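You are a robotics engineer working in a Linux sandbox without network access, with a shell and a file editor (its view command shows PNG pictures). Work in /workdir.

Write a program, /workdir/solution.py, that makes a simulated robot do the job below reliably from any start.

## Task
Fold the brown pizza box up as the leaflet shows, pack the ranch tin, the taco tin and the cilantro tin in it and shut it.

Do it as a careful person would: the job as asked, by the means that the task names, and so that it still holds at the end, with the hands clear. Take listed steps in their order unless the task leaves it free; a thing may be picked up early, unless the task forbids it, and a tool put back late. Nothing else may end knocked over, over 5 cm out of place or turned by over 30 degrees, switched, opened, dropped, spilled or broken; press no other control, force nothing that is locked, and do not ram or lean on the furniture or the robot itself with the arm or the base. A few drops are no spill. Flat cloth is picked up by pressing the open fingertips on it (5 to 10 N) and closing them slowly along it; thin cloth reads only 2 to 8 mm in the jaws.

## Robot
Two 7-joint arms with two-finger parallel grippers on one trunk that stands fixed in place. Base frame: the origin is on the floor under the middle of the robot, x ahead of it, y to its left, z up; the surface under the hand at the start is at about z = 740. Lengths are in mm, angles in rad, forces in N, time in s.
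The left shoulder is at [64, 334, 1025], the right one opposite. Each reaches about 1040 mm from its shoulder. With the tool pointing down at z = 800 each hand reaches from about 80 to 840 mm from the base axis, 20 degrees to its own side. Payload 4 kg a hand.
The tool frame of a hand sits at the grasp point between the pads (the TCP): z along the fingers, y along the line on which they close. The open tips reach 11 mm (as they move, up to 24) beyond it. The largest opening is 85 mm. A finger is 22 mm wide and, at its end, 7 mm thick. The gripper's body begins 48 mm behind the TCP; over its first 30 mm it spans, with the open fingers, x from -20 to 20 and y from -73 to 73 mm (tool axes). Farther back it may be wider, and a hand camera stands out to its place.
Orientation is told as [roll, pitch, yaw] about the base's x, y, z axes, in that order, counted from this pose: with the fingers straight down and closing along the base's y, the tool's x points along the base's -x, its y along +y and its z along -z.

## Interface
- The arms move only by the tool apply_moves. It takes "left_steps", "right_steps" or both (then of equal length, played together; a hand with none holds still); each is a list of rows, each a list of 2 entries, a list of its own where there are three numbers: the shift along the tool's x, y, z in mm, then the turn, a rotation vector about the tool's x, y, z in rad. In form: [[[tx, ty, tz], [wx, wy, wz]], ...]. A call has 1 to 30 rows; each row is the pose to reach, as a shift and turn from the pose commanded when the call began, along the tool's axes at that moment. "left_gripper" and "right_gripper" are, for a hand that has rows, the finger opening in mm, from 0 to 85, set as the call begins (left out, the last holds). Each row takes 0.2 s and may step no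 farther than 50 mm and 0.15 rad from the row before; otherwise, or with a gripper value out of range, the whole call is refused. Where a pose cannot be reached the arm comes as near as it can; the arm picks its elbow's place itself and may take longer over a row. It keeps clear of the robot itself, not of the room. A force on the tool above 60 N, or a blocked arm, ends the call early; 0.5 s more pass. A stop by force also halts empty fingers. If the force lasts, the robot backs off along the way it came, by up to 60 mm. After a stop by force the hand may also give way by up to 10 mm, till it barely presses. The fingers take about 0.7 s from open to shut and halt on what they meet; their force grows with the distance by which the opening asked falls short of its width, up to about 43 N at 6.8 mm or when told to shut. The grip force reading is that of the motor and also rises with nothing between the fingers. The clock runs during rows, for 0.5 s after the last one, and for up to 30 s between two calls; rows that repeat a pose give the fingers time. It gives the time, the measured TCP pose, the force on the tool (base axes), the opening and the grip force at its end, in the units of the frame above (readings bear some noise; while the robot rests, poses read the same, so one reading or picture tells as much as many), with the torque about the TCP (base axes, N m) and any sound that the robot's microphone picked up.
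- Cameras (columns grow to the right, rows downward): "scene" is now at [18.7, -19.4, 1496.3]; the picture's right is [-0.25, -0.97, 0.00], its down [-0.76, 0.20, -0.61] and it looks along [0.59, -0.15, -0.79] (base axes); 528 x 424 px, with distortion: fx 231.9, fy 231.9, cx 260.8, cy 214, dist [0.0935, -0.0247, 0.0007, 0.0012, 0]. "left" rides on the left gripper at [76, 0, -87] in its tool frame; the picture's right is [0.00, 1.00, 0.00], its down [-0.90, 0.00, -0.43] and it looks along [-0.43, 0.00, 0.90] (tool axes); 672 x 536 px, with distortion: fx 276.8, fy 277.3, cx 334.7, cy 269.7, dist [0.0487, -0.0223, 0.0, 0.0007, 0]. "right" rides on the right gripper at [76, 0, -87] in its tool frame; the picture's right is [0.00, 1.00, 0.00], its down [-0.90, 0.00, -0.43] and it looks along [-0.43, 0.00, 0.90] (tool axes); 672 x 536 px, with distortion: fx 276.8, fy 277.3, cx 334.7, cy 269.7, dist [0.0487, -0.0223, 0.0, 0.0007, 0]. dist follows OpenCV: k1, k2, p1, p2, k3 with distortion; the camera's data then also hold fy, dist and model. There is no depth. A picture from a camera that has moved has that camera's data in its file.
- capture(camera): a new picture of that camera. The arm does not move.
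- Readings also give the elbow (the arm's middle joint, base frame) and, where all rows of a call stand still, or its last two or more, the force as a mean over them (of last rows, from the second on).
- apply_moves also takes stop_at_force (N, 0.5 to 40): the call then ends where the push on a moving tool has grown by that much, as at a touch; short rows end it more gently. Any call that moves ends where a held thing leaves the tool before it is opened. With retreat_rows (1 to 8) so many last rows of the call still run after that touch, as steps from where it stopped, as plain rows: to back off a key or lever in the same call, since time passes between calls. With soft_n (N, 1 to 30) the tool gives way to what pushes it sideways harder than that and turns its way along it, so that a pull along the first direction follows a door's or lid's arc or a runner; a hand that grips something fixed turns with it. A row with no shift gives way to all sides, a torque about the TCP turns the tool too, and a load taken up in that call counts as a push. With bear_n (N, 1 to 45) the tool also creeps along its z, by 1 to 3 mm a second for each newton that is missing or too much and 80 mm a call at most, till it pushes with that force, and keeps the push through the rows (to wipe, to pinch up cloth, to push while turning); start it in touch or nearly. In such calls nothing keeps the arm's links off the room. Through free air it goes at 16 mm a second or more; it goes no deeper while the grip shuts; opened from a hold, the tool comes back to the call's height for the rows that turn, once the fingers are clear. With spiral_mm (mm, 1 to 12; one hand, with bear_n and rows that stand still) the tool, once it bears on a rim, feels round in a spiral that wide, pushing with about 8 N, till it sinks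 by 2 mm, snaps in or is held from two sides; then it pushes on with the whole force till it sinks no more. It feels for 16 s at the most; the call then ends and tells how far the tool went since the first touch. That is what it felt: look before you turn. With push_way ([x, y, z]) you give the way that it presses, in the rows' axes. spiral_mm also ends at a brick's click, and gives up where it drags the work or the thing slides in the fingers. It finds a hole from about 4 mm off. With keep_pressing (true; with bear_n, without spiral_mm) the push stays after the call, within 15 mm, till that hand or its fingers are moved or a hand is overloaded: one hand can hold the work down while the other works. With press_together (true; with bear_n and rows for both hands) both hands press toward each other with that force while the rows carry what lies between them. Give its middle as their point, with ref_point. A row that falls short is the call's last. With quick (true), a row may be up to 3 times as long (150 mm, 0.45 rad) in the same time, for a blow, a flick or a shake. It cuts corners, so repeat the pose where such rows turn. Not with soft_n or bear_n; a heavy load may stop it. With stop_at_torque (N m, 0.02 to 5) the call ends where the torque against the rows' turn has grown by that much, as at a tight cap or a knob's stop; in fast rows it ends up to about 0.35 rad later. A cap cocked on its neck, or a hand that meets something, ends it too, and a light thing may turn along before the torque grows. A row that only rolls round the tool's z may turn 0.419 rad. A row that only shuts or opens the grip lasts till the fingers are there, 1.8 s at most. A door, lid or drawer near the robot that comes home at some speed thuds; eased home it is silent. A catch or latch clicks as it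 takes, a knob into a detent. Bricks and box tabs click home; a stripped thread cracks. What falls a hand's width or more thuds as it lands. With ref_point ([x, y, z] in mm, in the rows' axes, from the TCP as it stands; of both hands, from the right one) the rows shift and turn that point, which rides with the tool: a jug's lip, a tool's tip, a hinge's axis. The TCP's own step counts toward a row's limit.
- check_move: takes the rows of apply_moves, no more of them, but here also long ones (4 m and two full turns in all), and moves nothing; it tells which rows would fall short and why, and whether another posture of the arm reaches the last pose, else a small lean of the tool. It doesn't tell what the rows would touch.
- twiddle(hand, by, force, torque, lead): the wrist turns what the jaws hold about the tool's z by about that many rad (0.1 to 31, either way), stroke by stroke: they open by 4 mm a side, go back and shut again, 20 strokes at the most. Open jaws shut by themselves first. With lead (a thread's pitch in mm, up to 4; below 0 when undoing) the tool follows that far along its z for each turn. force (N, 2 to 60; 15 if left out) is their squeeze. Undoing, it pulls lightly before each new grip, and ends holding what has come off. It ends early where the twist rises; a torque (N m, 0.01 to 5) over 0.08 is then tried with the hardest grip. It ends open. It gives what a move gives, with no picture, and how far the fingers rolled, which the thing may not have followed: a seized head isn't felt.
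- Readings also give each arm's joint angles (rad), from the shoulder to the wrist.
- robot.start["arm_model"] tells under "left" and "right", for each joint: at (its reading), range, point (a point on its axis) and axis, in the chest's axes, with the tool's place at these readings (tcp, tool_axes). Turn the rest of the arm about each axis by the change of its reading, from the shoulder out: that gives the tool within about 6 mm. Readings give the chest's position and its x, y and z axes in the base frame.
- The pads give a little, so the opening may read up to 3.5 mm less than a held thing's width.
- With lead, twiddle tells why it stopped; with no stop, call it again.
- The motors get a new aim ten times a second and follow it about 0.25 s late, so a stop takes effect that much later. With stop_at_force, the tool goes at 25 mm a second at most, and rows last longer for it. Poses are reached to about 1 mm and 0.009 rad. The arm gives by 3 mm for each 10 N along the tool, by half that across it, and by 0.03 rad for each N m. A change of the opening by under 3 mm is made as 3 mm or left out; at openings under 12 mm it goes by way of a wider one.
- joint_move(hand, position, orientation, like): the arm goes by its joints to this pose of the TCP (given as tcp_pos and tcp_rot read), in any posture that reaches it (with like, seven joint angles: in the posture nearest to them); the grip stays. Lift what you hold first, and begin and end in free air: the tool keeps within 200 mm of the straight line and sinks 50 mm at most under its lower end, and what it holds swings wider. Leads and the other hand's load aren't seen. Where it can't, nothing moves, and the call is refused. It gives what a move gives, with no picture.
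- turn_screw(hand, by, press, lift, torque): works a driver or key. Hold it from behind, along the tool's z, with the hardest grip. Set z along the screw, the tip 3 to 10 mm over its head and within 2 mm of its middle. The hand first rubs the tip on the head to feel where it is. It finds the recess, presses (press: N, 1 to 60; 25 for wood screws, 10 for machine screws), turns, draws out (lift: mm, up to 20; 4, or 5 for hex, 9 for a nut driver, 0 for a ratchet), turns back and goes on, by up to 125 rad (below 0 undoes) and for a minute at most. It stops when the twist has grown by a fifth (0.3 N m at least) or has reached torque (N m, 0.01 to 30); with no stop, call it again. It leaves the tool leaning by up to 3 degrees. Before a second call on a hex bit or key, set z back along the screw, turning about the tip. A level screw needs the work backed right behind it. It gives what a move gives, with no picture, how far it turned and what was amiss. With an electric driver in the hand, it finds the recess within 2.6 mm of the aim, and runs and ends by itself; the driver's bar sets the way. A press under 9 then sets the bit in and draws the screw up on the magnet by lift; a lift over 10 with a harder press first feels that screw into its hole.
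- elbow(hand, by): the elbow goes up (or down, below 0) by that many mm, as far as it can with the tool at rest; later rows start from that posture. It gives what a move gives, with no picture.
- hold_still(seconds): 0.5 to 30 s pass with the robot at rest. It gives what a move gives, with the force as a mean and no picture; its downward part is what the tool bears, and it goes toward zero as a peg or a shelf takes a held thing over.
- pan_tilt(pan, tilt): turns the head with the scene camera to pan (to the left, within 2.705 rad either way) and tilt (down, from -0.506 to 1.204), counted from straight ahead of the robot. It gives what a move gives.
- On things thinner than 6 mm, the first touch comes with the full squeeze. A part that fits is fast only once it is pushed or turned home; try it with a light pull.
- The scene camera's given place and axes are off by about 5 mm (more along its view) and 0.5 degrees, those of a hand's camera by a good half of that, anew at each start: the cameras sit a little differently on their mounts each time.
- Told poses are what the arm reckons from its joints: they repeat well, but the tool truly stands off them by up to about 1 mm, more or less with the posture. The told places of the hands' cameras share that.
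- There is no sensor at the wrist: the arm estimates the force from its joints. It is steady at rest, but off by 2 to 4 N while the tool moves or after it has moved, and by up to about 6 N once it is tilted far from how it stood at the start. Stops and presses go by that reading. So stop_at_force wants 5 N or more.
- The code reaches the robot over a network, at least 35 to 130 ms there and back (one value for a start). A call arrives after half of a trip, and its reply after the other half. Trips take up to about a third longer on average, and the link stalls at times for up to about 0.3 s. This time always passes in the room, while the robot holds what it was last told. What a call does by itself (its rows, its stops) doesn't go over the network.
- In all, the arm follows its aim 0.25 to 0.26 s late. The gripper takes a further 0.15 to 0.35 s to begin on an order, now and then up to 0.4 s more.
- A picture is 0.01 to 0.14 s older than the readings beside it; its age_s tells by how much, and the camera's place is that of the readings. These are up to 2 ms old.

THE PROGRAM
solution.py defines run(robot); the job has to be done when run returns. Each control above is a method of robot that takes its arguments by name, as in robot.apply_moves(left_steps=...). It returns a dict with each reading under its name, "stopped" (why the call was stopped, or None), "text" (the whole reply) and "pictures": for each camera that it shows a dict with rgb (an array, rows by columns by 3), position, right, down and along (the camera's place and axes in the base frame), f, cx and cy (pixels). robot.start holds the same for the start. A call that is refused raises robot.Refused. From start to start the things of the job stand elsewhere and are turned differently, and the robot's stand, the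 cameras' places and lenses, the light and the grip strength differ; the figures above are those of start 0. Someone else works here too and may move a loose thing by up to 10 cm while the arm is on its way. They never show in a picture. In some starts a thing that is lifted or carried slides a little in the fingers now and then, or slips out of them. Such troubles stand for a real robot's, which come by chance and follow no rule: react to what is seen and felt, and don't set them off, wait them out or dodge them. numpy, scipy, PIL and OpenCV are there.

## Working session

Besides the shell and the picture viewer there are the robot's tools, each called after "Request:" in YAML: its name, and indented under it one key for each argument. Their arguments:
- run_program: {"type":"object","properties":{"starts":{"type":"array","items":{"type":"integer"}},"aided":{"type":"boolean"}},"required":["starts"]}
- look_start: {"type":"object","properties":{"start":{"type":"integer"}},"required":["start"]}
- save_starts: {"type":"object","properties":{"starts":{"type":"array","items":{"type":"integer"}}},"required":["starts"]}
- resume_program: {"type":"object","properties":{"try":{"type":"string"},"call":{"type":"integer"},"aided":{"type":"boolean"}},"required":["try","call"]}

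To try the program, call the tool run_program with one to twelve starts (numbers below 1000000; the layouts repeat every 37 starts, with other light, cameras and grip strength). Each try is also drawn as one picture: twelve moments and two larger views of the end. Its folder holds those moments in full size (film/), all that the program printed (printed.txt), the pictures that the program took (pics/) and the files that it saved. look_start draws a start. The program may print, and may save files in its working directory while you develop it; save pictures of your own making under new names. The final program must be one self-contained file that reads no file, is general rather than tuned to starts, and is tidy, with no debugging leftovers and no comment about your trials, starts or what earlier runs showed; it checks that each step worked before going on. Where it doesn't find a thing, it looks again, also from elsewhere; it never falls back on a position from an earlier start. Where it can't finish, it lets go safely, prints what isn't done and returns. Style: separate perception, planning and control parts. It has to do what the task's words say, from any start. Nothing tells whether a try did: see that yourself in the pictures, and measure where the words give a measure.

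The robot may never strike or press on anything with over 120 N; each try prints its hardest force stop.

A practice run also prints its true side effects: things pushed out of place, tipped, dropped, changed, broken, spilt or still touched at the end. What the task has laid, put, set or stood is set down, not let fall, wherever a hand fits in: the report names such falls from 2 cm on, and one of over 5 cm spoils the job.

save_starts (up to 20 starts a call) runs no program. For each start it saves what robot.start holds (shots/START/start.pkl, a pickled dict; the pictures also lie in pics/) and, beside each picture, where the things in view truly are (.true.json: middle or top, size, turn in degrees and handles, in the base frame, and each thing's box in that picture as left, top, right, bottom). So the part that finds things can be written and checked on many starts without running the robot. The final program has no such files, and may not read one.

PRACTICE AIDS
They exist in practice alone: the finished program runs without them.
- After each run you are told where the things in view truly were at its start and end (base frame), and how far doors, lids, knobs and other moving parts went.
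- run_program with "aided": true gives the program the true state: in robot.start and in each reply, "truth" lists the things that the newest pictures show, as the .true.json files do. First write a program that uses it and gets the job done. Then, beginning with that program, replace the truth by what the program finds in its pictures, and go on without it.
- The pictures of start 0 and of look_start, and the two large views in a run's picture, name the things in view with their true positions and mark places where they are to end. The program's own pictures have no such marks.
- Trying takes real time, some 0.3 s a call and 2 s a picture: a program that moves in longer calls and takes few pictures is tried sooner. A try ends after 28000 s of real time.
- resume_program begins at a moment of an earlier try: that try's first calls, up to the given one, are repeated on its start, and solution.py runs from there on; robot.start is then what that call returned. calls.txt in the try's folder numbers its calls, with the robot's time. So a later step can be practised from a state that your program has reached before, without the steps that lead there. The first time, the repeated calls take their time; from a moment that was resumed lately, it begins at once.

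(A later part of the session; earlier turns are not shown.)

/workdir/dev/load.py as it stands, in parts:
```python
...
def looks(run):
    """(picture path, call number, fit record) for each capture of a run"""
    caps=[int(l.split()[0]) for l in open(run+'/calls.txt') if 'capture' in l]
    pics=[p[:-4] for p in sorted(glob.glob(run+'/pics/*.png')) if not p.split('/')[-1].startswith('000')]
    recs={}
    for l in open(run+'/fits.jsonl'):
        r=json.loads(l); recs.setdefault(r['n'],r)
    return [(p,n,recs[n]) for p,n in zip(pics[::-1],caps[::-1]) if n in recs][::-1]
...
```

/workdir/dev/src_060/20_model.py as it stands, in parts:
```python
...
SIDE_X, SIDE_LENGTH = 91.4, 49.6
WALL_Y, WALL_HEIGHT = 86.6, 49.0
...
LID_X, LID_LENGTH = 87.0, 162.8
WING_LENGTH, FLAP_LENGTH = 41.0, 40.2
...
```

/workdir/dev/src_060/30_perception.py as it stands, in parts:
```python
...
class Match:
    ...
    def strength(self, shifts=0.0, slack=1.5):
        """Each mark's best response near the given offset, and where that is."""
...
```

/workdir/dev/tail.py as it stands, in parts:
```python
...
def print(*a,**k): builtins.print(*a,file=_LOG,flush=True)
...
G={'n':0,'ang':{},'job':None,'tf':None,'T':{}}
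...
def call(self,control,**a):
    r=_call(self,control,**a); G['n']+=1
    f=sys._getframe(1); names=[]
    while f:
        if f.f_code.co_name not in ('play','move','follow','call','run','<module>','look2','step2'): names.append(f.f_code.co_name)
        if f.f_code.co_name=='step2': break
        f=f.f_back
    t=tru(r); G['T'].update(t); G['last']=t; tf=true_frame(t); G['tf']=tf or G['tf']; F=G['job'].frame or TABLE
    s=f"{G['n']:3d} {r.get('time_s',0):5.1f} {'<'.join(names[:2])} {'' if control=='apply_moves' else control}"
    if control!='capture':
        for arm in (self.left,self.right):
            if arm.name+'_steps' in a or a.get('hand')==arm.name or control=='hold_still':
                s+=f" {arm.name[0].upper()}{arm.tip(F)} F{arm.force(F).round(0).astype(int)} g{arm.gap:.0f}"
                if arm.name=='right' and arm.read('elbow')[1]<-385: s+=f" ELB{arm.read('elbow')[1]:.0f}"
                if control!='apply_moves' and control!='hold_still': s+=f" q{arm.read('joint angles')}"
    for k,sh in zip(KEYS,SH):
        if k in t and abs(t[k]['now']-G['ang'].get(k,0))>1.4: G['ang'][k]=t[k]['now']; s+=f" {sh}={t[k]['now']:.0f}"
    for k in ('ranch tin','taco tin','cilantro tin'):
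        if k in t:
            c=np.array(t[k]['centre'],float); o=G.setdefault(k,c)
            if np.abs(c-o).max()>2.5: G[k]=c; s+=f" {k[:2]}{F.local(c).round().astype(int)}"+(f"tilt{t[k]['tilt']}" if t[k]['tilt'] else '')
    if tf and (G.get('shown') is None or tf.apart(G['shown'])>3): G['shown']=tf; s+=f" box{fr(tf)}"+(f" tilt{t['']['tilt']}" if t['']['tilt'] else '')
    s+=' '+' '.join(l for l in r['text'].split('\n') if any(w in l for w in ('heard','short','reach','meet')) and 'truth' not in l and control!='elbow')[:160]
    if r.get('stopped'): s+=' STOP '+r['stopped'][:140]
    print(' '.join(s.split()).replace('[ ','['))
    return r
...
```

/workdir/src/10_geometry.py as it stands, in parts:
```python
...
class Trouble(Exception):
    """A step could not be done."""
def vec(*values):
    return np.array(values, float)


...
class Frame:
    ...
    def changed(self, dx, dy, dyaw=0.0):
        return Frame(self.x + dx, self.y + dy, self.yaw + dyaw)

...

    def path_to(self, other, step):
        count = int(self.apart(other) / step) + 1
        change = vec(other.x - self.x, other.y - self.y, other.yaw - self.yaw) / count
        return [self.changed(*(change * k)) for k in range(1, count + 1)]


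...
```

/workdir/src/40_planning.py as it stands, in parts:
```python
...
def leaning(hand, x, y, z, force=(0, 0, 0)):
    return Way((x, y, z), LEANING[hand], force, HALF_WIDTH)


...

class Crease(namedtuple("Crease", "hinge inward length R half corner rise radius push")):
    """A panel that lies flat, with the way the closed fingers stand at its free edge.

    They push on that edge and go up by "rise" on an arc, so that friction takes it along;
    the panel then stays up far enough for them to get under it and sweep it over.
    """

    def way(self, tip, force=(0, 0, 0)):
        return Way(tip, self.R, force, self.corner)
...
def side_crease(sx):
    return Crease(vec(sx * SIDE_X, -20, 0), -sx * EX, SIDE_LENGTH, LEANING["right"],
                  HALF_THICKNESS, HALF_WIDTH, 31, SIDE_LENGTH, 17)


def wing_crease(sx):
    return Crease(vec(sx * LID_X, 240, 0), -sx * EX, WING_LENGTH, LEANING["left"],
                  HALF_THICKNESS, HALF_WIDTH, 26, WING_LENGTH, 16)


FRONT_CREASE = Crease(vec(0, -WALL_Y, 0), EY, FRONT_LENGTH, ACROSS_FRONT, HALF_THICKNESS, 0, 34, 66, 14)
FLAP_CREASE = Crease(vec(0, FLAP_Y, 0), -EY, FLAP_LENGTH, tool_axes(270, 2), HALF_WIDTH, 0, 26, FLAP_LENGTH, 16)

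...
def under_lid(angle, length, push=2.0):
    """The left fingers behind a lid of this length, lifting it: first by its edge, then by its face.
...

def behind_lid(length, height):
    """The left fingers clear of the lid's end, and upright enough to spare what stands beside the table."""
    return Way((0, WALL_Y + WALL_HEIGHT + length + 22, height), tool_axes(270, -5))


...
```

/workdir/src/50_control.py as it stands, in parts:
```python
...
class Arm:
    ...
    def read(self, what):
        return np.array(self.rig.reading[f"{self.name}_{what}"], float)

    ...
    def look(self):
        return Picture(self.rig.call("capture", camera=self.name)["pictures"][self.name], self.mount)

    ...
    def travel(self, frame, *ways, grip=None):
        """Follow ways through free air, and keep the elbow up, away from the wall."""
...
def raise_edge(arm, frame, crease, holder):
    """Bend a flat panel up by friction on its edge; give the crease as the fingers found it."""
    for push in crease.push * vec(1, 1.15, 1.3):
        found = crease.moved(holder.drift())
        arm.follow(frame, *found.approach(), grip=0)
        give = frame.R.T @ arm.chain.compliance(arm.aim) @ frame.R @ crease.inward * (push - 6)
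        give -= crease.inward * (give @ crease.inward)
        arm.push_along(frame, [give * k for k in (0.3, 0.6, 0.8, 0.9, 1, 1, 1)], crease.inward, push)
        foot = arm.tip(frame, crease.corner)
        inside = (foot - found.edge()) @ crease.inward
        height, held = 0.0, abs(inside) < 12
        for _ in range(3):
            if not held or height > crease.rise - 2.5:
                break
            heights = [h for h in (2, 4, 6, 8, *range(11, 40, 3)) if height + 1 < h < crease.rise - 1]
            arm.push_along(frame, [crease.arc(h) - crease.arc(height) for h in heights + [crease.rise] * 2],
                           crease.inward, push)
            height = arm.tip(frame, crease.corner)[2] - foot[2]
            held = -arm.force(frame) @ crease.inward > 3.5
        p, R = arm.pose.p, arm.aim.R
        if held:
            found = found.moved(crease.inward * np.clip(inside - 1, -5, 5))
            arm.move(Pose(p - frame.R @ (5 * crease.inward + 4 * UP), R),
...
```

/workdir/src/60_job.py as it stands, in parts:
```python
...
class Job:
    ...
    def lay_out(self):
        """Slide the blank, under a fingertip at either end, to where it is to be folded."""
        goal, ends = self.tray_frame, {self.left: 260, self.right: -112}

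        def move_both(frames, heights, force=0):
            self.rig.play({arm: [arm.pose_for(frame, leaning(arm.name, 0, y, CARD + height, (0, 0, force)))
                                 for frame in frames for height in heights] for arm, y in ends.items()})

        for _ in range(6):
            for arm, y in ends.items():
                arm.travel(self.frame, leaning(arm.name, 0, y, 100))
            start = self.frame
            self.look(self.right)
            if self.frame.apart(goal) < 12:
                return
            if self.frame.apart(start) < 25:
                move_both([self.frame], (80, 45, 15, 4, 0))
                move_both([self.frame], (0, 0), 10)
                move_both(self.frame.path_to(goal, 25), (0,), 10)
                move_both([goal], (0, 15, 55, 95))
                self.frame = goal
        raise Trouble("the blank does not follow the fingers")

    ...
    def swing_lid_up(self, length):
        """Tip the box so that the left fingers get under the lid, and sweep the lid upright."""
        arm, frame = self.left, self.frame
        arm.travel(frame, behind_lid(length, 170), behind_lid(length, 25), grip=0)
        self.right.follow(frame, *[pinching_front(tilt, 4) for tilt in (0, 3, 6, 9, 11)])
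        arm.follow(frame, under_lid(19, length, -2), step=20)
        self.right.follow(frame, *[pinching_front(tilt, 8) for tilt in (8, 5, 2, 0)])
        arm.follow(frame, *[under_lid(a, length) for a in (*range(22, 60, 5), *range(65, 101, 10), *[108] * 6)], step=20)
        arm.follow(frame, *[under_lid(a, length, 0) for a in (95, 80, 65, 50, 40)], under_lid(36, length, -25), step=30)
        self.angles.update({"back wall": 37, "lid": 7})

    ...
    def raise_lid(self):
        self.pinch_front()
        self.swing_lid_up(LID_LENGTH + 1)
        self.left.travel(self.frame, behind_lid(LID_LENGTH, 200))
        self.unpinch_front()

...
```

```bash
cd /workdir && W=140 ./S 065 16 2 36; echo; W=140 ./S 065 16 6 50; echo; W=140 ./S 065 0 6 36
```

```text
== 2 laying the blank out call 21
22 52.9 travel<lay_out L[0.3 249.6 102.3] F[-2 1 2] g0
23 53.8 travel<lay_out R[-0.3 -101.3 103.1] F[-1 -2 0] g0
    fit (627.2,-26.1,24.3) err(-1.0,1.3,0.1) q0.68 s68
25 55.7 move_both<lay_out L[0.1 250. 5.9] F[-2 0 1] g0 R[0. -101.8 5.4] F[-1 -1 2] g0
26 56.7 move_both<lay_out L[-0.2 250.1 5.4] F[-1 -1 8] g0 R[0.1 -101.6 5. ] F[2 0 12] g0
27 59.2 move_both<lay_out L[-6.7 294.7 5.5] F[0 -3 7] g0 R[-150.2 -27.4 5.3] F[5 -5 8] g0 box(549.5,-16.5,10.0)
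28 60.6 move_both<lay_out L[-5.6 295.1 101.5] F[-1 0 1] g0 R[-150.9 -24.5 100.3] F[1 0 0] g0
29 61.4 travel<lay_out L[0.1 249.5 103.1] F[0 0 0] g0
30 62.3 travel<lay_out R[-0.1 -101.5 102.4] F[0 0 -1] g0
    fit (500.8,-17.3,3.9) err(-47.7,-1.0,-6.1) q0.24 s24
    fit (547.4,-14.9,10.3) err(-1.1,1.4,0.2) q0.66 s69
    fit (547.3,-14.9,10.3) err(-1.2,1.4,0.2) q0.66 s69
    fit (547.4,-14.8,10.3) err(-1.1,1.4,0.2) q0.66 s69
32 64.2 travel<lay_out L[-0.4 249.2 102.7] F[-1 -1 0] g0
33 65.2 travel<lay_out R[-0. -100.9 102.4] F[0 -2 -1] g0
    fit (547.5,-15.0,10.3) err(-1.0,1.2,0.4) q0.67 s67
35 67.0 move_both<lay_out L[0.3 249.3 5.8] F[-1 0 2] g0 R[0.3 -101.8 5.4] F[2 -1 2] g0
36 68.1 move_both<lay_out L[-0. 249.3 5.4] F[1 -3 8] g0 R[0.1 -101.8 5.1] F[4 0 9] g0
37 69.5 move_both<lay_out L[-3.8 259.3 5.2] F[-1 -3 8] g0 R[-62.8 -88. 5.2] F[4 -1 8] g0 box(523.5,-11.9,5.3)
38 71.2 move_both<lay_out L[-0.5 259.9 101.1] F[-1 0 -2] g0 R[-64. -85.6 100.4] F[0 -1 1] g0
39 72.0 travel<lay_out L[0.4 249.6 103.1] F[0 -1 -1] g0
40 72.9 travel<lay_out R[0.1 -101.5 102.8] F[0 -1 0] g0
    fit (501.0,-11.0,2.9) err(-22.3,0.6,-2.1) q0.29 s29
    fit (522.0,-10.8,5.4) err(-1.3,0.8,0.4) q0.66 s67
    fit (522.0,-10.8,5.4) err(-1.3,0.7,0.4) q0.66 s67
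    fit (567.1,-7.1,4.6) err(43.8,4.4,-0.4) q0.43 s44
42 74.8 travel<lay_out L[-0.1 249.7 103.1] F[-1 -1 1] g0
43 75.6 travel<lay_out R[0. -101.4 102.1] F[0 -2 -1] g0
    fit (522.0,-10.7,5.3) err(-1.3,0.8,0.4) q0.65 s64
45 77.5 move_both<lay_out L[0.1 249.7 5.8] F[-1 0 1] g0 R[-0. -101.8 5.3] F[1 -1 4] g0
46 78.5 move_both<lay_out L[0.3 249.8 5.5] F[2 0 7] g0 R[-0.1 -101.8 5. ] F[2 0 11] g0
47 79.5 move_both<lay_out L[-1.2 251.6 5.3] F[-2 -1 8] g0 R[-29.9 -99.1 5.3] F[4 -1 8] g0 box(514.6,-10.9,3.4)
48 81.1 move_both<lay_out L[1.7 251.9 101.2] F[-1 -1 0] g0 R[-31. -97.1 100.4] F[0 0 1] g0
49 82.0 travel<lay_out L[0.3 249.3 102.9] F[-1 1 1] g0
50 82.8 travel<lay_out R[0.2 -101.4 102.1] F[0 0 0] g0

== 6 rolling the front wall call 136
137 247.2 travel<roll_front R[-0.2 -198.6 120.7] F[1 -2 0] g0
138 250.3 __init__<roll_front L[-0.9 12.8 5.2] F[4 -8 36] g0
139 251.1 brace<__init__ L[-0.9 12.9 5. ] F[2 -4 35] g0
140 252.0 brace<roll_front L[-0.8 12.8 5. ] F[3 4 33] g0
141 254.2 raise_edge<roll_front R[-0.9 -196.3 -0.3] F[0 -10 5] g0
142 256.2 push_along<raise_edge R[-0.9 -195.6 -0.1] F[0 -14 4] g0
143 259.7 push_along<raise_edge R[-0.9 -185.8 34.5] F[1 -12 3] g0 fw=7 top=15 in=14
144 261.3 raise_edge<roll_front R[0.7 -208.2 9.8] F[1 -1 2] g0 fw=0 top=-0 in=-0
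145 265.9 roll_front R[1. -111.9 89. ] F[-1 0 1] g0
146 266.8 brace<roll_front L[-1.1 12.8 5. ] F[2 -1 35] g0
147 270.4 roll_front R[1.7 -71. 30.9] F[1 -4 5] g44
148 271.9 roll_front R[0.4 -73. 21. ] F[1 -2 2] g34
149 273.3 roll_front R[0.7 -75.5 6.2] F[1 -2 0] g27
150 275.4 roll_front R[0.4 -79.2 6.8] F[1 -3 -1] g0
Trouble with rolling the front wall: the inner wall does not go home.
151 276.8 rise<let_go R[1.2 -80.6 130. ] F[0 -1 1] g0
152 278.4 rise<let_go L[5.9 7.9 130.7] F[-1 -1 2] g0
== 6 rolling the front wall call 152
153 280.4 travel<roll_front R[0.1 -199. 119.4] F[0 -3 2] g0
154 282.9 __init__<roll_front L[0.1 14.9 5.2] F[5 -8 39] g0
155 283.7 brace<__init__ L[0.2 15. 5.2] F[1 -5 38] g0
156 284.6 brace<roll_front L[0.1 14.9 5.1] F[3 3 35] g0
157 286.8 raise_edge<roll_front R[-0.8 -196.3 -0.3] F[1 -9 3] g0
158 288.8 push_along<raise_edge R[-0.8 -195.7 -0.2] F[1 -13 2] g0
159 292.3 push_along<raise_edge R[-1. -187.2 33.9] F[-1 -12 3] g0 fw=8 top=13 in=12
160 293.9 raise_edge<roll_front R[-0.2 -210.3 9.5] F[-1 -2 0] g0 fw=0 top=0 in=0
161 299.4 roll_front R[0.5 -112.1 87.3] F[0 0 1] g0
162 300.2 brace<roll_front L[-0.2 14.9 5.2] F[3 0 36] g0
163 303.8 roll_front R[1. -70.7 29.9] F[1 -4 4] g44
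164 305.3 roll_front R[0.6 -73.3 19.2] F[-1 -3 2] g34
165 306.7 roll_front R[-0.3 -76.2 4.8] F[-1 -3 1] g27
166 308.8 roll_front R[0.4 -79. 5.8] F[-2 -2 2] g0
Trouble with rolling the front wall: the inner wall does not go home.
167 310.4 rise<let_go R[-0.8 -81.3 130.7] F[-1 0 0] g0
168 312.6 rise<let_go L[5.5 9.2 128.9] F[0 -1 1] g0
Not done: rolling the front wall, locking the front wall, raising the back wall, folding the wings and the flap, raising the lid, packing th
END Ns=90 Fs=92 Nfe=95 Ffe=95 Nbe=96 Fbe=97 fw=0 top=0 in=0 bw=0 lid=-0 Nw=0 Fw=0 flap=0

== 6 rolling the front wall call 123
124 227.1 travel<roll_front R[-0.5 -199.2 120.5] F[2 0 -1] g0
125 230.1 __init__<roll_front L[-1.1 14.5 5.3] F[2 -7 36] g0
126 230.8 brace<__init__ L[-1. 14.5 5.2] F[2 -2 34] g0
127 231.7 brace<roll_front L[-1. 14.4 5. ] F[3 4 32] g0
128 234.0 raise_edge<roll_front R[-1.2 -195.6 -0.2] F[0 -7 2] g0
129 236.0 push_along<raise_edge R[-1.1 -194.9 -0.2] F[-2 -14 4] g0
130 239.4 push_along<raise_edge R[-1.4 -185.2 34.7] F[-1 -12 3] g0 fw=6 top=16 in=14
131 241.1 raise_edge<roll_front R[-0.1 -207.4 9.8] F[0 -1 2] g0 fw=0 top=1 in=-0
132 245.7 roll_front R[0.6 -111.6 88.1] F[1 1 -2] g0
133 246.4 brace<roll_front L[-1.2 14.5 5.1] F[2 1 33] g0
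134 250.1 roll_front R[1.4 -70.9 30.4] F[0 -3 5] g44
135 251.5 roll_front R[0.1 -72.8 20.3] F[1 0 0] g34
136 252.9 roll_front R[0.1 -75.5 5.1] F[0 0 2] g28
137 254.9 roll_front R[0.3 -78.9 6.2] F[0 0 0] g0
Trouble with rolling the front wall: the inner wall does not go home.
138 257.1 rise<let_go R[0.4 -79.1 128.5] F[0 0 0] g0
139 258.5 rise<let_go L[4.7 9.5 128.6] F[-1 -2 0] g0
== 6 rolling the front wall call 139
140 260.5 travel<roll_front R[0.5 -198.9 120.7] F[0 2 0] g0
141 262.9 __init__<roll_front L[-0.4 14.6 4.9] F[4 -7 37] g0
142 263.7 brace<__init__ L[-0.3 14.6 4.8] F[2 -3 34] g0
143 264.5 brace<roll_front L[-0.3 14.6 4.7] F[3 3 32] g0
144 266.7 raise_edge<roll_front R[-0.9 -195.6 -0.2] F[1 -7 0] g0
145 268.7 push_along<raise_edge R[-1. -194.6 -0.4] F[-1 -14 2] g0
146 272.1 push_along<raise_edge R[-1. -183.4 35. ] F[0 -10 3] g0 fw=3 top=22 in=15
147 273.7 raise_edge<roll_front R[1.4 -205.9 10.3] F[0 0 3] g0 fw=-0 top=6 in=-0
148 278.3 roll_front R[-0.5 -112.4 88.3] F[2 -1 0] g0 fw=55 top=41 in=8
149 279.1 brace<roll_front L[-0.3 14.7 4.8] F[2 0 33] g0
150 282.8 roll_front R[0.1 -69.4 34.7] F[-1 -3 10] g45 fw=91 top=98 in=16
151 284.2 roll_front R[0.3 -71.3 22.7] F[0 -1 8] g35 Nfe=93 Ffe=93 in=37
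152 285.6 roll_front R[0.5 -75.7 9.9] F[-1 -2 11] g26 in=58
153 287.6 roll_front R[0.8 -84.3 10.7] F[0 -9 14] g9 Nfe=90 Ffe=90 top=71 in=109
154 288.8 roll_front R[0.7 -84.4 10.6] F[1 -2 4] g9
155 290.6 release<roll_front L[-1.1 13.6 90.6] F[0 -1 0] g0 box(497.3,-33.1,1.8)
156 292.9 travel<roll_front L[-0.1 228.3 133.3] F[0 -1 0] g0
```

```bash
cd /workdir && W=150 ./S 065 32 8 22; echo; W=150 ./S 065 32 10 16;  echo; W=150 ./S 065 8 8 19; grep -h "ELB-4[1-9]" runs/065_start{0,32}/log.txt | cut -c1-110 | awk 'NR%4==1'
```

```text
== 8 raising the back wall call 130
131 249.8 travel<pinch_front R[1.2 -19. 133.2] F[-1 1 1] g0
    fit (588.4,-75.9,-0.2) err(0.6,-1.6,-0.1) q0.87 s58
133 253.6 travel<pinch_front R[0.8 -82.8 99.4] F[-1 0 0] g36
134 255.0 pinch_front<raise_back R[1.2 -82.6 18. ] F[0 1 0] g36
135 256.7 pinch_front<raise_back R[1.2 -83.1 8.8] F[0 1 0] g9 in=94
136 259.4 travel<swing_lid_up L[-0.2 360.7 25. ] F[1 -1 -1] g0
137 261.0 swing_lid_up<raise_back R[-0.3 -85.5 8.6] F[2 2 3] g9 box(586.2,-77.1,0.1) tilt11
138 262.4 swing_lid_up<raise_back L[1.7 319.9 26.7] F[1 7 0] g0 box(587.1,-81.9,-0.3) tilt10
139 263.7 swing_lid_up<raise_back R[-0.1 -88.1 8.1] F[1 -6 5] g10 lid=9
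140 270.3 swing_lid_up<raise_back L[-0.1 45.1 202.3] F[2 0 0] g0 lid=17 flap=2 box(587.1,-76.9,-0.3)
141 271.1 swing_lid_up<raise_back L[-0.1 45.1 202.4] F[2 1 0] g0
142 274.2 swing_lid_up<raise_back L[-0.5 310.6 84.2] F[1 -3 0] g0 lid=3
143 279.1 raise_back L[-1.4 271.5 3.7] F[1 -1 6] g0 lid=-0
144 282.7 wait<raise_back hold_still L[-1.4 271.5 3.7] F[1 -1 6] g0 R[-0.4 -84.3 7.8] F[0 -2 8] g9
145 284.0 travel<raise_back L[0. 250. 162.9] F[0 -1 -1] g0
146 286.2 unpinch_front<raise_back R[0.3 -83. 100.4] F[1 1 -1] g36
== 9 folding the wings and the flap call 146
147 287.1 travel<fold_lid_edges L[0. 229.3 163.1] F[2 -1 0] g0
    fit (587.2,-73.0,-0.6) err(0.3,2.1,-0.4) q0.71 s16
    far wing=0 (-0.2) true 0.3
    near wing=-2 (0.9) true 0.3

== 10 raising the lid call 185
186 375.9 travel<pinch_front R[0.5 -19.9 132.7] F[0 0 0] g0
    fit (586.7,-76.6,-0.5) err(1.0,-1.0,0.2) q0.87 s57
188 379.7 travel<pinch_front R[0.4 -83.1 100. ] F[0 0 0] g36
189 381.1 pinch_front<raise_lid R[0.7 -84. 18.1] F[0 1 0] g36
190 382.9 pinch_front<raise_lid R[0.2 -84. 9.1] F[0 1 0] g9
191 384.6 travel<swing_lid_up L[-0.3 323.6 25.8] F[1 1 1] g0 flap=33 box(586.1,-78.9,-1.0)
192 386.2 swing_lid_up<raise_lid R[-0.4 -85.2 9.2] F[-1 3 2] g9 flap=40 box(584.9,-77.6,-0.3) tilt10
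193 387.5 swing_lid_up<raise_lid L[0. 277.7 11.9] F[0 -1 -1] g0 flap=50
194 388.9 swing_lid_up<raise_lid R[-0.7 -84.2 8.7] F[0 0 8] g9 lid=2
195 395.0 swing_lid_up<raise_lid L[-0.5 56.8 164.2] F[1 0 0] g0 bw=-1
196 397.9 swing_lid_up<raise_lid L[-0. 279.1 60.2] F[1 -1 -1] g0
197 399.3 travel<raise_lid L[-0.3 321.3 199.3] F[1 -1 -1] g0
198 402.2 unpinch_front<raise_lid R[0.7 -83.5 100.1] F[0 0 -2] g36 top=85
== 11 packing the ranch tin call 198
199 407.8 travel<go_over R[135.1 -358.1 156.7] F[0 2 -2] g68 ELB-458 box(585.5,-76.8,-1.0)

== 8 raising the back wall call 196
197 325.6 travel<pinch_front R[2.2 -19.5 132.9] F[0 0 1] g0
    fit (437.4,-77.2,-0.1) err(-0.3,-1.5,-0.1) q0.83 s65
199 329.4 travel<pinch_front R[1.1 -82.9 100.2] F[-1 2 1] g36
200 331.5 pinch_front<raise_back R[1. -83.6 18.8] F[0 2 1] g36
201 333.3 pinch_front<raise_back R[0.6 -83.5 10. ] F[0 1 2] g9
202 335.1 travel<swing_lid_up L[-1.3 360.4 23.8] F[-1 0 1] g0
203 336.6 travel<swing_lid_up elbow L[-1.5 360.5 24. ] F[0 -1 0] g0 q[-0.3 0.6 -0.5 2.1 -2.8 -0.5 1.2]
204 338.1 swing_lid_up<raise_back R[0. -86. 10.2] F[0 2 5] g9 box(436.9,-79.6,-0.3) tilt10
205 339.5 swing_lid_up<raise_back L[-0.3 318.9 25.3] F[-1 10 3] g0 box(437.1,-84.4,-0.3) tilt10
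206 340.8 swing_lid_up<raise_back R[-0.3 -88.5 9.9] F[1 -7 7] g9 lid=9
207 347.4 swing_lid_up<raise_back L[-1.5 45.1 202.4] F[-1 2 2] g0 bw=91 lid=16 flap=2 box(436.9,-79.1,-0.3)
208 348.1 swing_lid_up<raise_back L[-1.5 45.1 202.4] F[-1 3 2] g0
209 351.3 swing_lid_up<raise_back L[-1.4 310.4 82.6] F[-1 1 2] g0 lid=3
210 356.3 raise_back L[-2.6 271. 3.6] F[0 1 7] g0 bw=0 lid=-0
211 359.8 wait<raise_back hold_still L[-2.7 271. 3.6] F[0 1 7] g0 R[-0.5 -84.8 9.4] F[0 -1 6] g9
212 361.2 travel<raise_back L[-0.9 250.3 161.8] F[0 2 0] g0
213 362.9 travel<raise_back elbow L[-1.2 249.9 162.8] F[-1 0 0] g0 q[-0.5 0.5 -0.9 1.9 -3. -0.8 1.1]
214 365.8 unpinch_front<raise_back R[1.1 -83.8 100.6] F[1 2 1] g36
243 487.7 travel<go_over R[86.3 -313. 157.2] F[0 0 -1] g68 ELB-451
204 412.4 pick_tin<pack R[168.5 -421.5 37.6] F[0 0 -1] g68 ELB-427
216 433.2 travel<go_over R[139.2 -357.6 156.3] F[-1 1 -1] g68 ELB-426
```

```bash
cd /workdir
python3 - <<'E'
p='src/40_planning.py'; s=open(p).read()
s=s.replace('"hinge inward length R half corner rise radius push"','"hinge inward length R half corner rise radius pushes"')
s=s.replace("31, SIDE_LENGTH, 17)","31, SIDE_LENGTH, (17, 19.5, 22))").replace("26, WING_LENGTH, 16)","26, WING_LENGTH, (16, 18.5, 21))")
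s=s.replace("0, 34, 66, 14)","0, 47, 66, (13,))").replace("26, FLAP_LENGTH, 16)","26, FLAP_LENGTH, (16, 18.5, 21))")
s=s.replace('''def behind_lid(length, height):''','''def behind_lid(height):''').replace("WALL_Y + WALL_HEIGHT + length + 22, height","FLAP_Y + FLAP_LENGTH + 22, height")
s=s.replace('''class Crease(''','''def plan_drag(blank, goal):
    """The frames for the fingertips to follow, and where the blank should end: it lags behind them."""
    apart = blank.apart(goal)
    stroke = apart + min(0.5 * apart + 10, 40)
    return (blank.path_to(blank.toward(goal, stroke / apart), 25),
            blank.toward(goal, (0.66 * stroke - 8) / apart))


class Crease(''')
open(p,'w').write(s)
p='src/10_geometry.py'; s=open(p).read()
a=s.index('    def path_to'); b=s.index('TABLE = ')
s=s[:a]+'''    def toward(self, other, share):
        return self.changed(*(share * vec(other.x - self.x, other.y - self.y, other.yaw - self.yaw)))

    def path_to(self, other, step):
        count = int(self.apart(other) / step) + 1
        return [self.toward(other, k / count) for k in range(1, count + 1)]


'''+s[b:]
open(p,'w').write(s)
p='src/50_control.py'; s=open(p).read()
s=s.replace("for push in crease.push * vec(1, 1.15, 1.3):","for push in crease.pushes:").replace("range(11, 40, 3)","range(11, 50, 3)")
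open(p,'w').write(s)
p='src/60_job.py'; s=open(p).read()
a=s.index("        for _ in range(6):\n            for arm, y in ends"); b=s.index('        raise Trouble("the blank does not follow')
s=s[:a]+'''        for _ in range(7):
            for arm, y in ends.items():
                arm.travel(self.frame, leaning(arm.name, 0, y, 100))
            expected = self.frame
            self.look(self.right)
            if self.frame.apart(goal) < 14:
                return
            if self.frame.apart(expected) < 35:
                path, end = plan_drag(self.frame, goal)
                move_both([self.frame], (80, 45, 15, 4, 0))
                move_both([self.frame], (0, 0), 10)
                move_both(path, (0,), 10)
                move_both(path[-1:], (0, 15, 55, 95))
                self.frame = end
'''+s[b:]
s=s.replace("behind_lid(length, 170), behind_lid(length, 25)","behind_lid(170), behind_lid(25)").replace("behind_lid(LID_LENGTH, 200)","behind_lid(200)")
s=s.replace("under_lid(19, length, -2)","under_lid(19, length, -6)")
open(p,'w').write(s)
p='dev/tail.py'; s=open(p).read()
s=s.replace('''if arm.name=='right' and arm.read('elbow')[1]<-385: s+=f" ELB{arm.read('elbow')[1]:.0f}"''','''if arm.name=='right' and G['job'].wall_y and arm.read('elbow')[1]-G['job'].wall_y<75: s+=f" ELB-{100-(arm.read('elbow')[1]-G['job'].wall_y):02.0f}"''')
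open(p,'w').write(s)
E
W=125 ./S 065 32 11 60 | grep -v "elbow\|rise<\|fit"; grep -h "grip (" runs/065_start{0,8}/log.txt | tr '\n' ' '
```

```text
== 11 packing the ranch tin call 198
199 407.8 travel<go_over R[135.1 -358.1 156.7] F[0 2 -2] g68 ELB-458 box(585.5,-76.8,-1.0)
    tin ranch h8.0 [ 751.4 -498.8  748. ] like 0.97 ([750.0, -498.0, 758.0], 0)
    grip (-60, 10) crowding 0.0
202 411.1 travel<pick_tin R[169.1 -420.6 76.5] F[1 1 -1] g68 ELB-425
    tin cilantro h8.0 [ 919.4 -434.5  748. ] like 0.95 ([918.0, -433.0, 758.0], 0)
    tin taco h8.0 [ 829.9 -451.7  748. ] like 0.92 ([828.0, -451.0, 758.0], 0)
    tin ranch h8.0 [ 751.2 -499.1  748. ] like 0.97 ([750.0, -498.0, 758.0], 0)
    tin ranch h1.5 [ 753.3 -502.6  741.5] like 0.96 ([750.0, -498.0, 758.0], 0)
204 412.4 pick_tin<pack R[168.5 -421.5 37.6] F[0 0 -1] g68 ELB-427
205 414.9 touch_down<pick_tin R[168.4 -421.3 16.7] F[1 0 -2] g68 ELB-428
206 417.1 grip<pick_tin R[168.9 -421.6 13.1] F[0 0 -1] g52 ELB-429
207 418.0 carry<pick_tin R[168. -421.2 43.4] F[0 0 -2] g52 ELB-428 ra[167 -419 48]
208 421.0 carry<place_tin R[-42.8 -164.8 46.8] F[0 0 -1] g52 ra[-45 -165 52]
210 423.4 carry<place_tin R[-42.9 -18.2 32.1] F[0 3 0] g52 ra[-46 -18 37]
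212 425.8 touch_down<place_tin R[-43.2 -17.5 8. ] F[0 1 0] g52 ra[-46 -17 13] STOP stopped in row 8 (right hand): the force o
213 427.6 grip<place_tin R[-43.5 -17.5 10.1] F[0 1 0] g62
    tin ranch h3.0 [542.8 -95.3 743. ] like 0.90 ([539.0, -95.0, 753.0], 0)
== 12 packing the taco tin call 215
216 433.2 travel<go_over R[139.2 -357.6 156.3] F[-1 1 -1] g68 ELB-426
    tin taco h8.0 [ 829.7 -451.5  748. ] like 0.88 ([828.0, -451.0, 758.0], 0)
    grip (-40, 18) crowding 0.0
219 435.8 travel<pick_tin R[250.1 -370.9 76.3] F[1 -1 -1] g68
    tin cilantro h8.0 [ 919.6 -433.1  748. ] like 0.89 ([918.0, -433.0, 758.0], 0)
    tin taco h8.0 [ 830.5 -451.2  748. ] like 0.93 ([828.0, -451.0, 758.0], 0)
    tin taco h1.5 [ 834.1 -454.2  741.5] like 0.96 ([828.0, -451.0, 758.0], 0)
221 437.3 pick_tin<pack R[254.2 -374. 31.6] F[1 1 -2] g68
222 439.1 touch_down<pick_tin R[253.9 -374. 11.5] F[-1 0 2] g69
223 441.4 grip<pick_tin R[256.3 -375.5 11.8] F[0 1 5] g51
224 442.7 carry<pick_tin R[255.3 -374.8 40.4] F[0 0 -2] g51 ta[248 -369 47]
225 445.5 carry<place_tin R[1.5 -164.8 49.3] F[2 1 -1] g51 ta[-7 -165 56]tilt3
227 448.2 carry<place_tin R[1.7 38. 34.6] F[1 2 0] g51 ta[-7 38 41]tilt3
229 450.4 touch_down<place_tin R[2.6 38.9 6.9] F[0 0 5] g51 ta[-6 39 14]tilt1
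230 452.6 grip<place_tin R[2. 38.6 9. ] F[0 1 0] g61
    tin taco h3.0 [582.7 -39.6 743. ] like 0.95 ([581.0, -40.0, 753.0], 0)
== 13 packing the cilantro tin call 232
233 458.4 travel<go_over R[135.4 -355.6 152.2] F[0 1 -1] g68 ELB-398
234 459.9 travel<go_over R[137.3 -356.6 156.9] F[0 0 -1] g68 ELB-396
    tin cilantro h8.0 [ 914.2 -446.   748. ] like 0.42 ([918.0, -433.0, 758.0], 0)
236 461.6 travel<go_over R[135. -177.1 156.6] F[1 1 0] g68
    tin cilantro h8.0 [ 919.6 -435.1  748. ] like 0.91 ([918.0, -433.0, 758.0], 0)
    grip (-30, 34) crowding 0.0
238 464.4 travel<pick_tin R[337.9 -355.4 80.1] F[2 2 -2] g68
    tin cilantro h8.0 [ 920.5 -433.5  748. ] like 0.93 ([918.0, -433.0, 758.0], 0)
    tin cilantro h1.5 [ 926.4 -436.7  741.5] like 0.95 ([918.0, -433.0, 758.0], 0)
240 466.5 pick_tin<pack R[344.2 -357.8 34.7] F[2 1 -2] g68
241 468.2 touch_down<pick_tin R[344.5 -357.6 14.1] F[1 1 1] g68
242 470.4 grip<pick_tin R[347.1 -358.6 14.6] F[1 1 3] g52
243 472.2 carry<pick_tin R[346.4 -358.3 40.7] F[1 2 -2] g52 ci[336 -352 44]
244 475.9 carry<place_tin R[45. -167.5 54.9] F[2 1 -3] g52 ci[34 -167 61]tilt12
    grip (-60, 10) crowding 0.0     grip (-60, 10) crowding 0.0     grip (-60, 10) crowding 0.0     grip (-60, 10) crowding 0.0     grip (-60, 10) crowding 0.0     grip (-60, 10) crowding 0.0 
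```

```bash
cd /workdir && cat > dev/p6.py <<'E'
import sys; sys.path.insert(0,'dev')
from load import *
run=sys.argv[1]; L=looks(run); print([(i,n) for i,(p,n,r) in enumerate(L)])
ims=[cv2.resize(np.clip(cv2.imread(L[int(i)][0]+'.png')[:400,60:612]*1.5,0,255).astype(np.uint8),None,fx=1,fy=1) for i in sys.argv[2:]]
cv2.imwrite('pics/sheet.png',np.vstack([np.hstack(ims[i:i+2]) for i in range(0,len(ims),2)]))
E
grep -n "^==" runs/065_start32/log.txt | cut -d: -f2 | tr '\n' ';'; python3 dev/p6.py runs/065_start32 12 13 15 17 20 21
```

```text
== 0 finding the blank call 0;== 1 lining up the cameras call 0;== 2 laying the blank out call 22;== 3 folding the sides call 39;== 4 folding the back ears call 75;== 5 folding the front ears call 89;== 6 rolling the front wall call 108;== 7 locking the front wall call 127;== 8 raising the back wall call 130;== 9 folding the wings and the flap call 146;== 10 raising the lid call 185;== 11 packing the ranch tin call 198;== 12 packing the taco tin call 215;== 13 packing the cilantro tin call 232;== 14 shutting the lid call 253;[(0, 6), (1, 8), (2, 11), (3, 15), (4, 18), (5, 21), (6, 25), (7, 32), (8, 39), (9, 41), (10, 59), (11, 74), (12, 77), (13, 89), (14, 91), (15, 108), (16, 129), (17, 132), (18, 148), (19, 185), (20, 187), (21, 209), (22, 215), (23, 226), (24, 232), (25, 245), (26, 247), (27, 253), (28, 258), (29, 280), (30, 282)]
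```

View /workdir/pics/sheet.png

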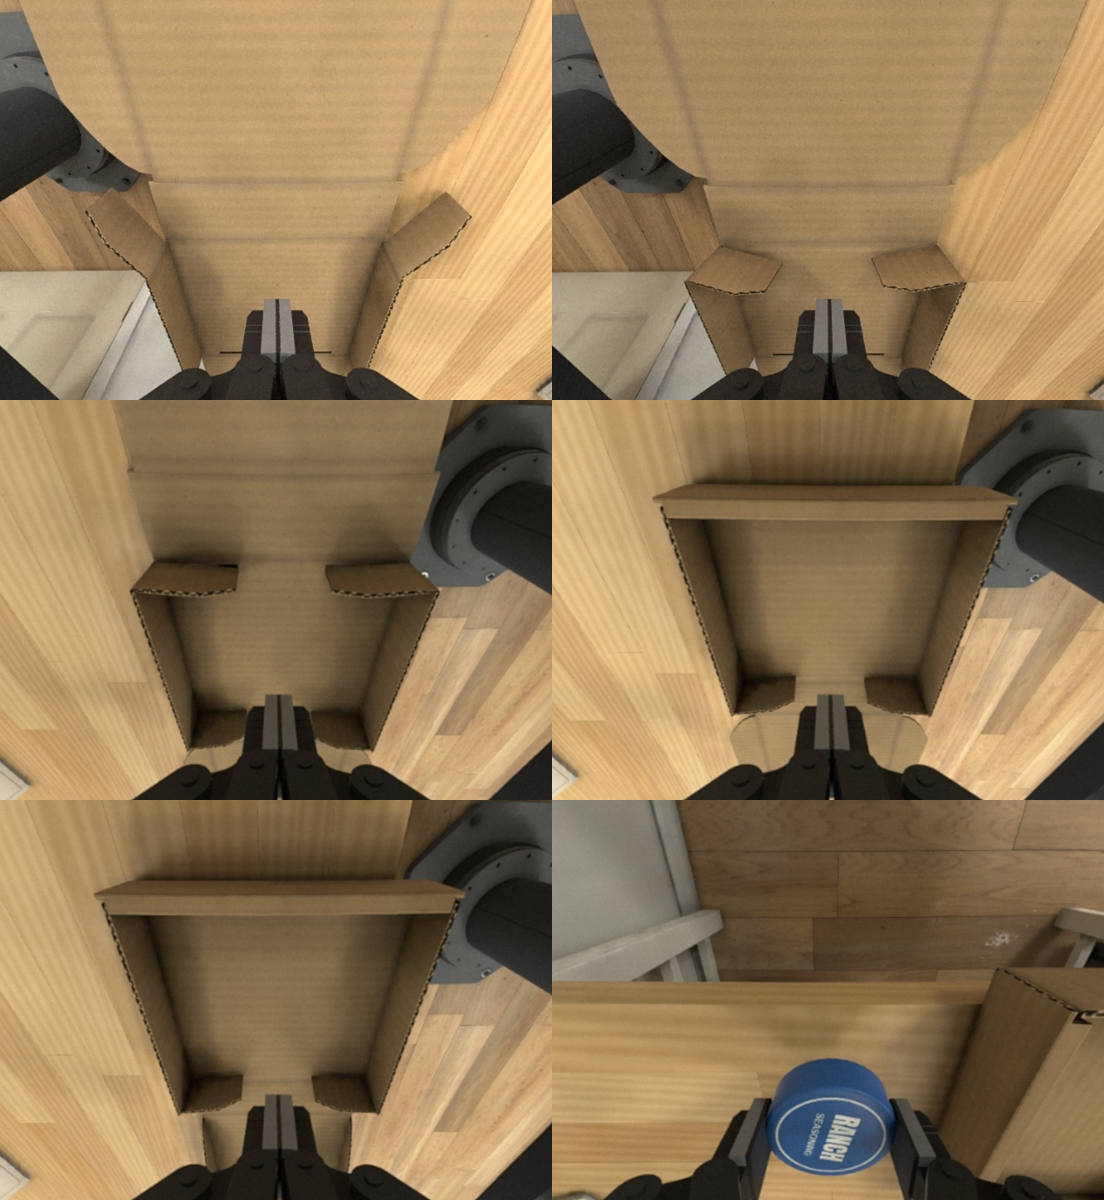

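```bash
cd /workdir; ls; ls src dev; wc -l src/*; cat build; ls runs | tail -20
```

```text
L
L2
S
S2
__pycache__
build
dev
mk
pics
runs
shots
solution.py
src
start0
v
dev:
geo.py
kin.py
lay.py
lib0.py
lib1.py
lib2.py
lib3.py
load.py
o1.py
o2.py
o3.py
p1.py
p2.py
p3.py
p4.py
p5.py
p6.py
poses.json
src_060
t1.py
t2.py
t3.py
t4.py
tables.json
tail.py
templ.npy
top.py
vis.py
x.py
x_true.py

src:
10_geometry.py
20_model.py
30_perception.py
32_folds.py
34_table.py
40_planning.py
50_control.py
60_job.py
   79 src/10_geometry.py
   77 src/20_model.py
  267 src/30_perception.py
   11 src/32_folds.py
   87 src/34_table.py
  277 src/40_planning.py
  283 src/50_control.py
  510 src/60_job.py
 1591 total
#!/bin/bash
# ./build            final program
# ./build dev [first last [statefile]] [< extra code]
cd /workdir; cat src/*.py > solution.py
if [ "$1" = dev ]; then
  cat dev/tail.py >> solution.py
  echo "FIRST,LAST=${2:-0},${3:-99}" >> solution.py
  if [ -n "$4" ]; then python3 -c "import json,sys;print('STATE=',repr(json.load(open('$4'))))" >> solution.py; fi
  if [ -n "$X" ]; then cat $X >> solution.py; fi
fi
python3 -m py_compile solution.py; date
051_start5
052_start0
052_start5
052_start8
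053_start5
054_start5
055_start5
056_start5
057_start5
058_start5
059_start5
060_start5
061_start5
062_start5
063_start5
064_start5
065_start0
065_start16
065_start32
065_start8
```

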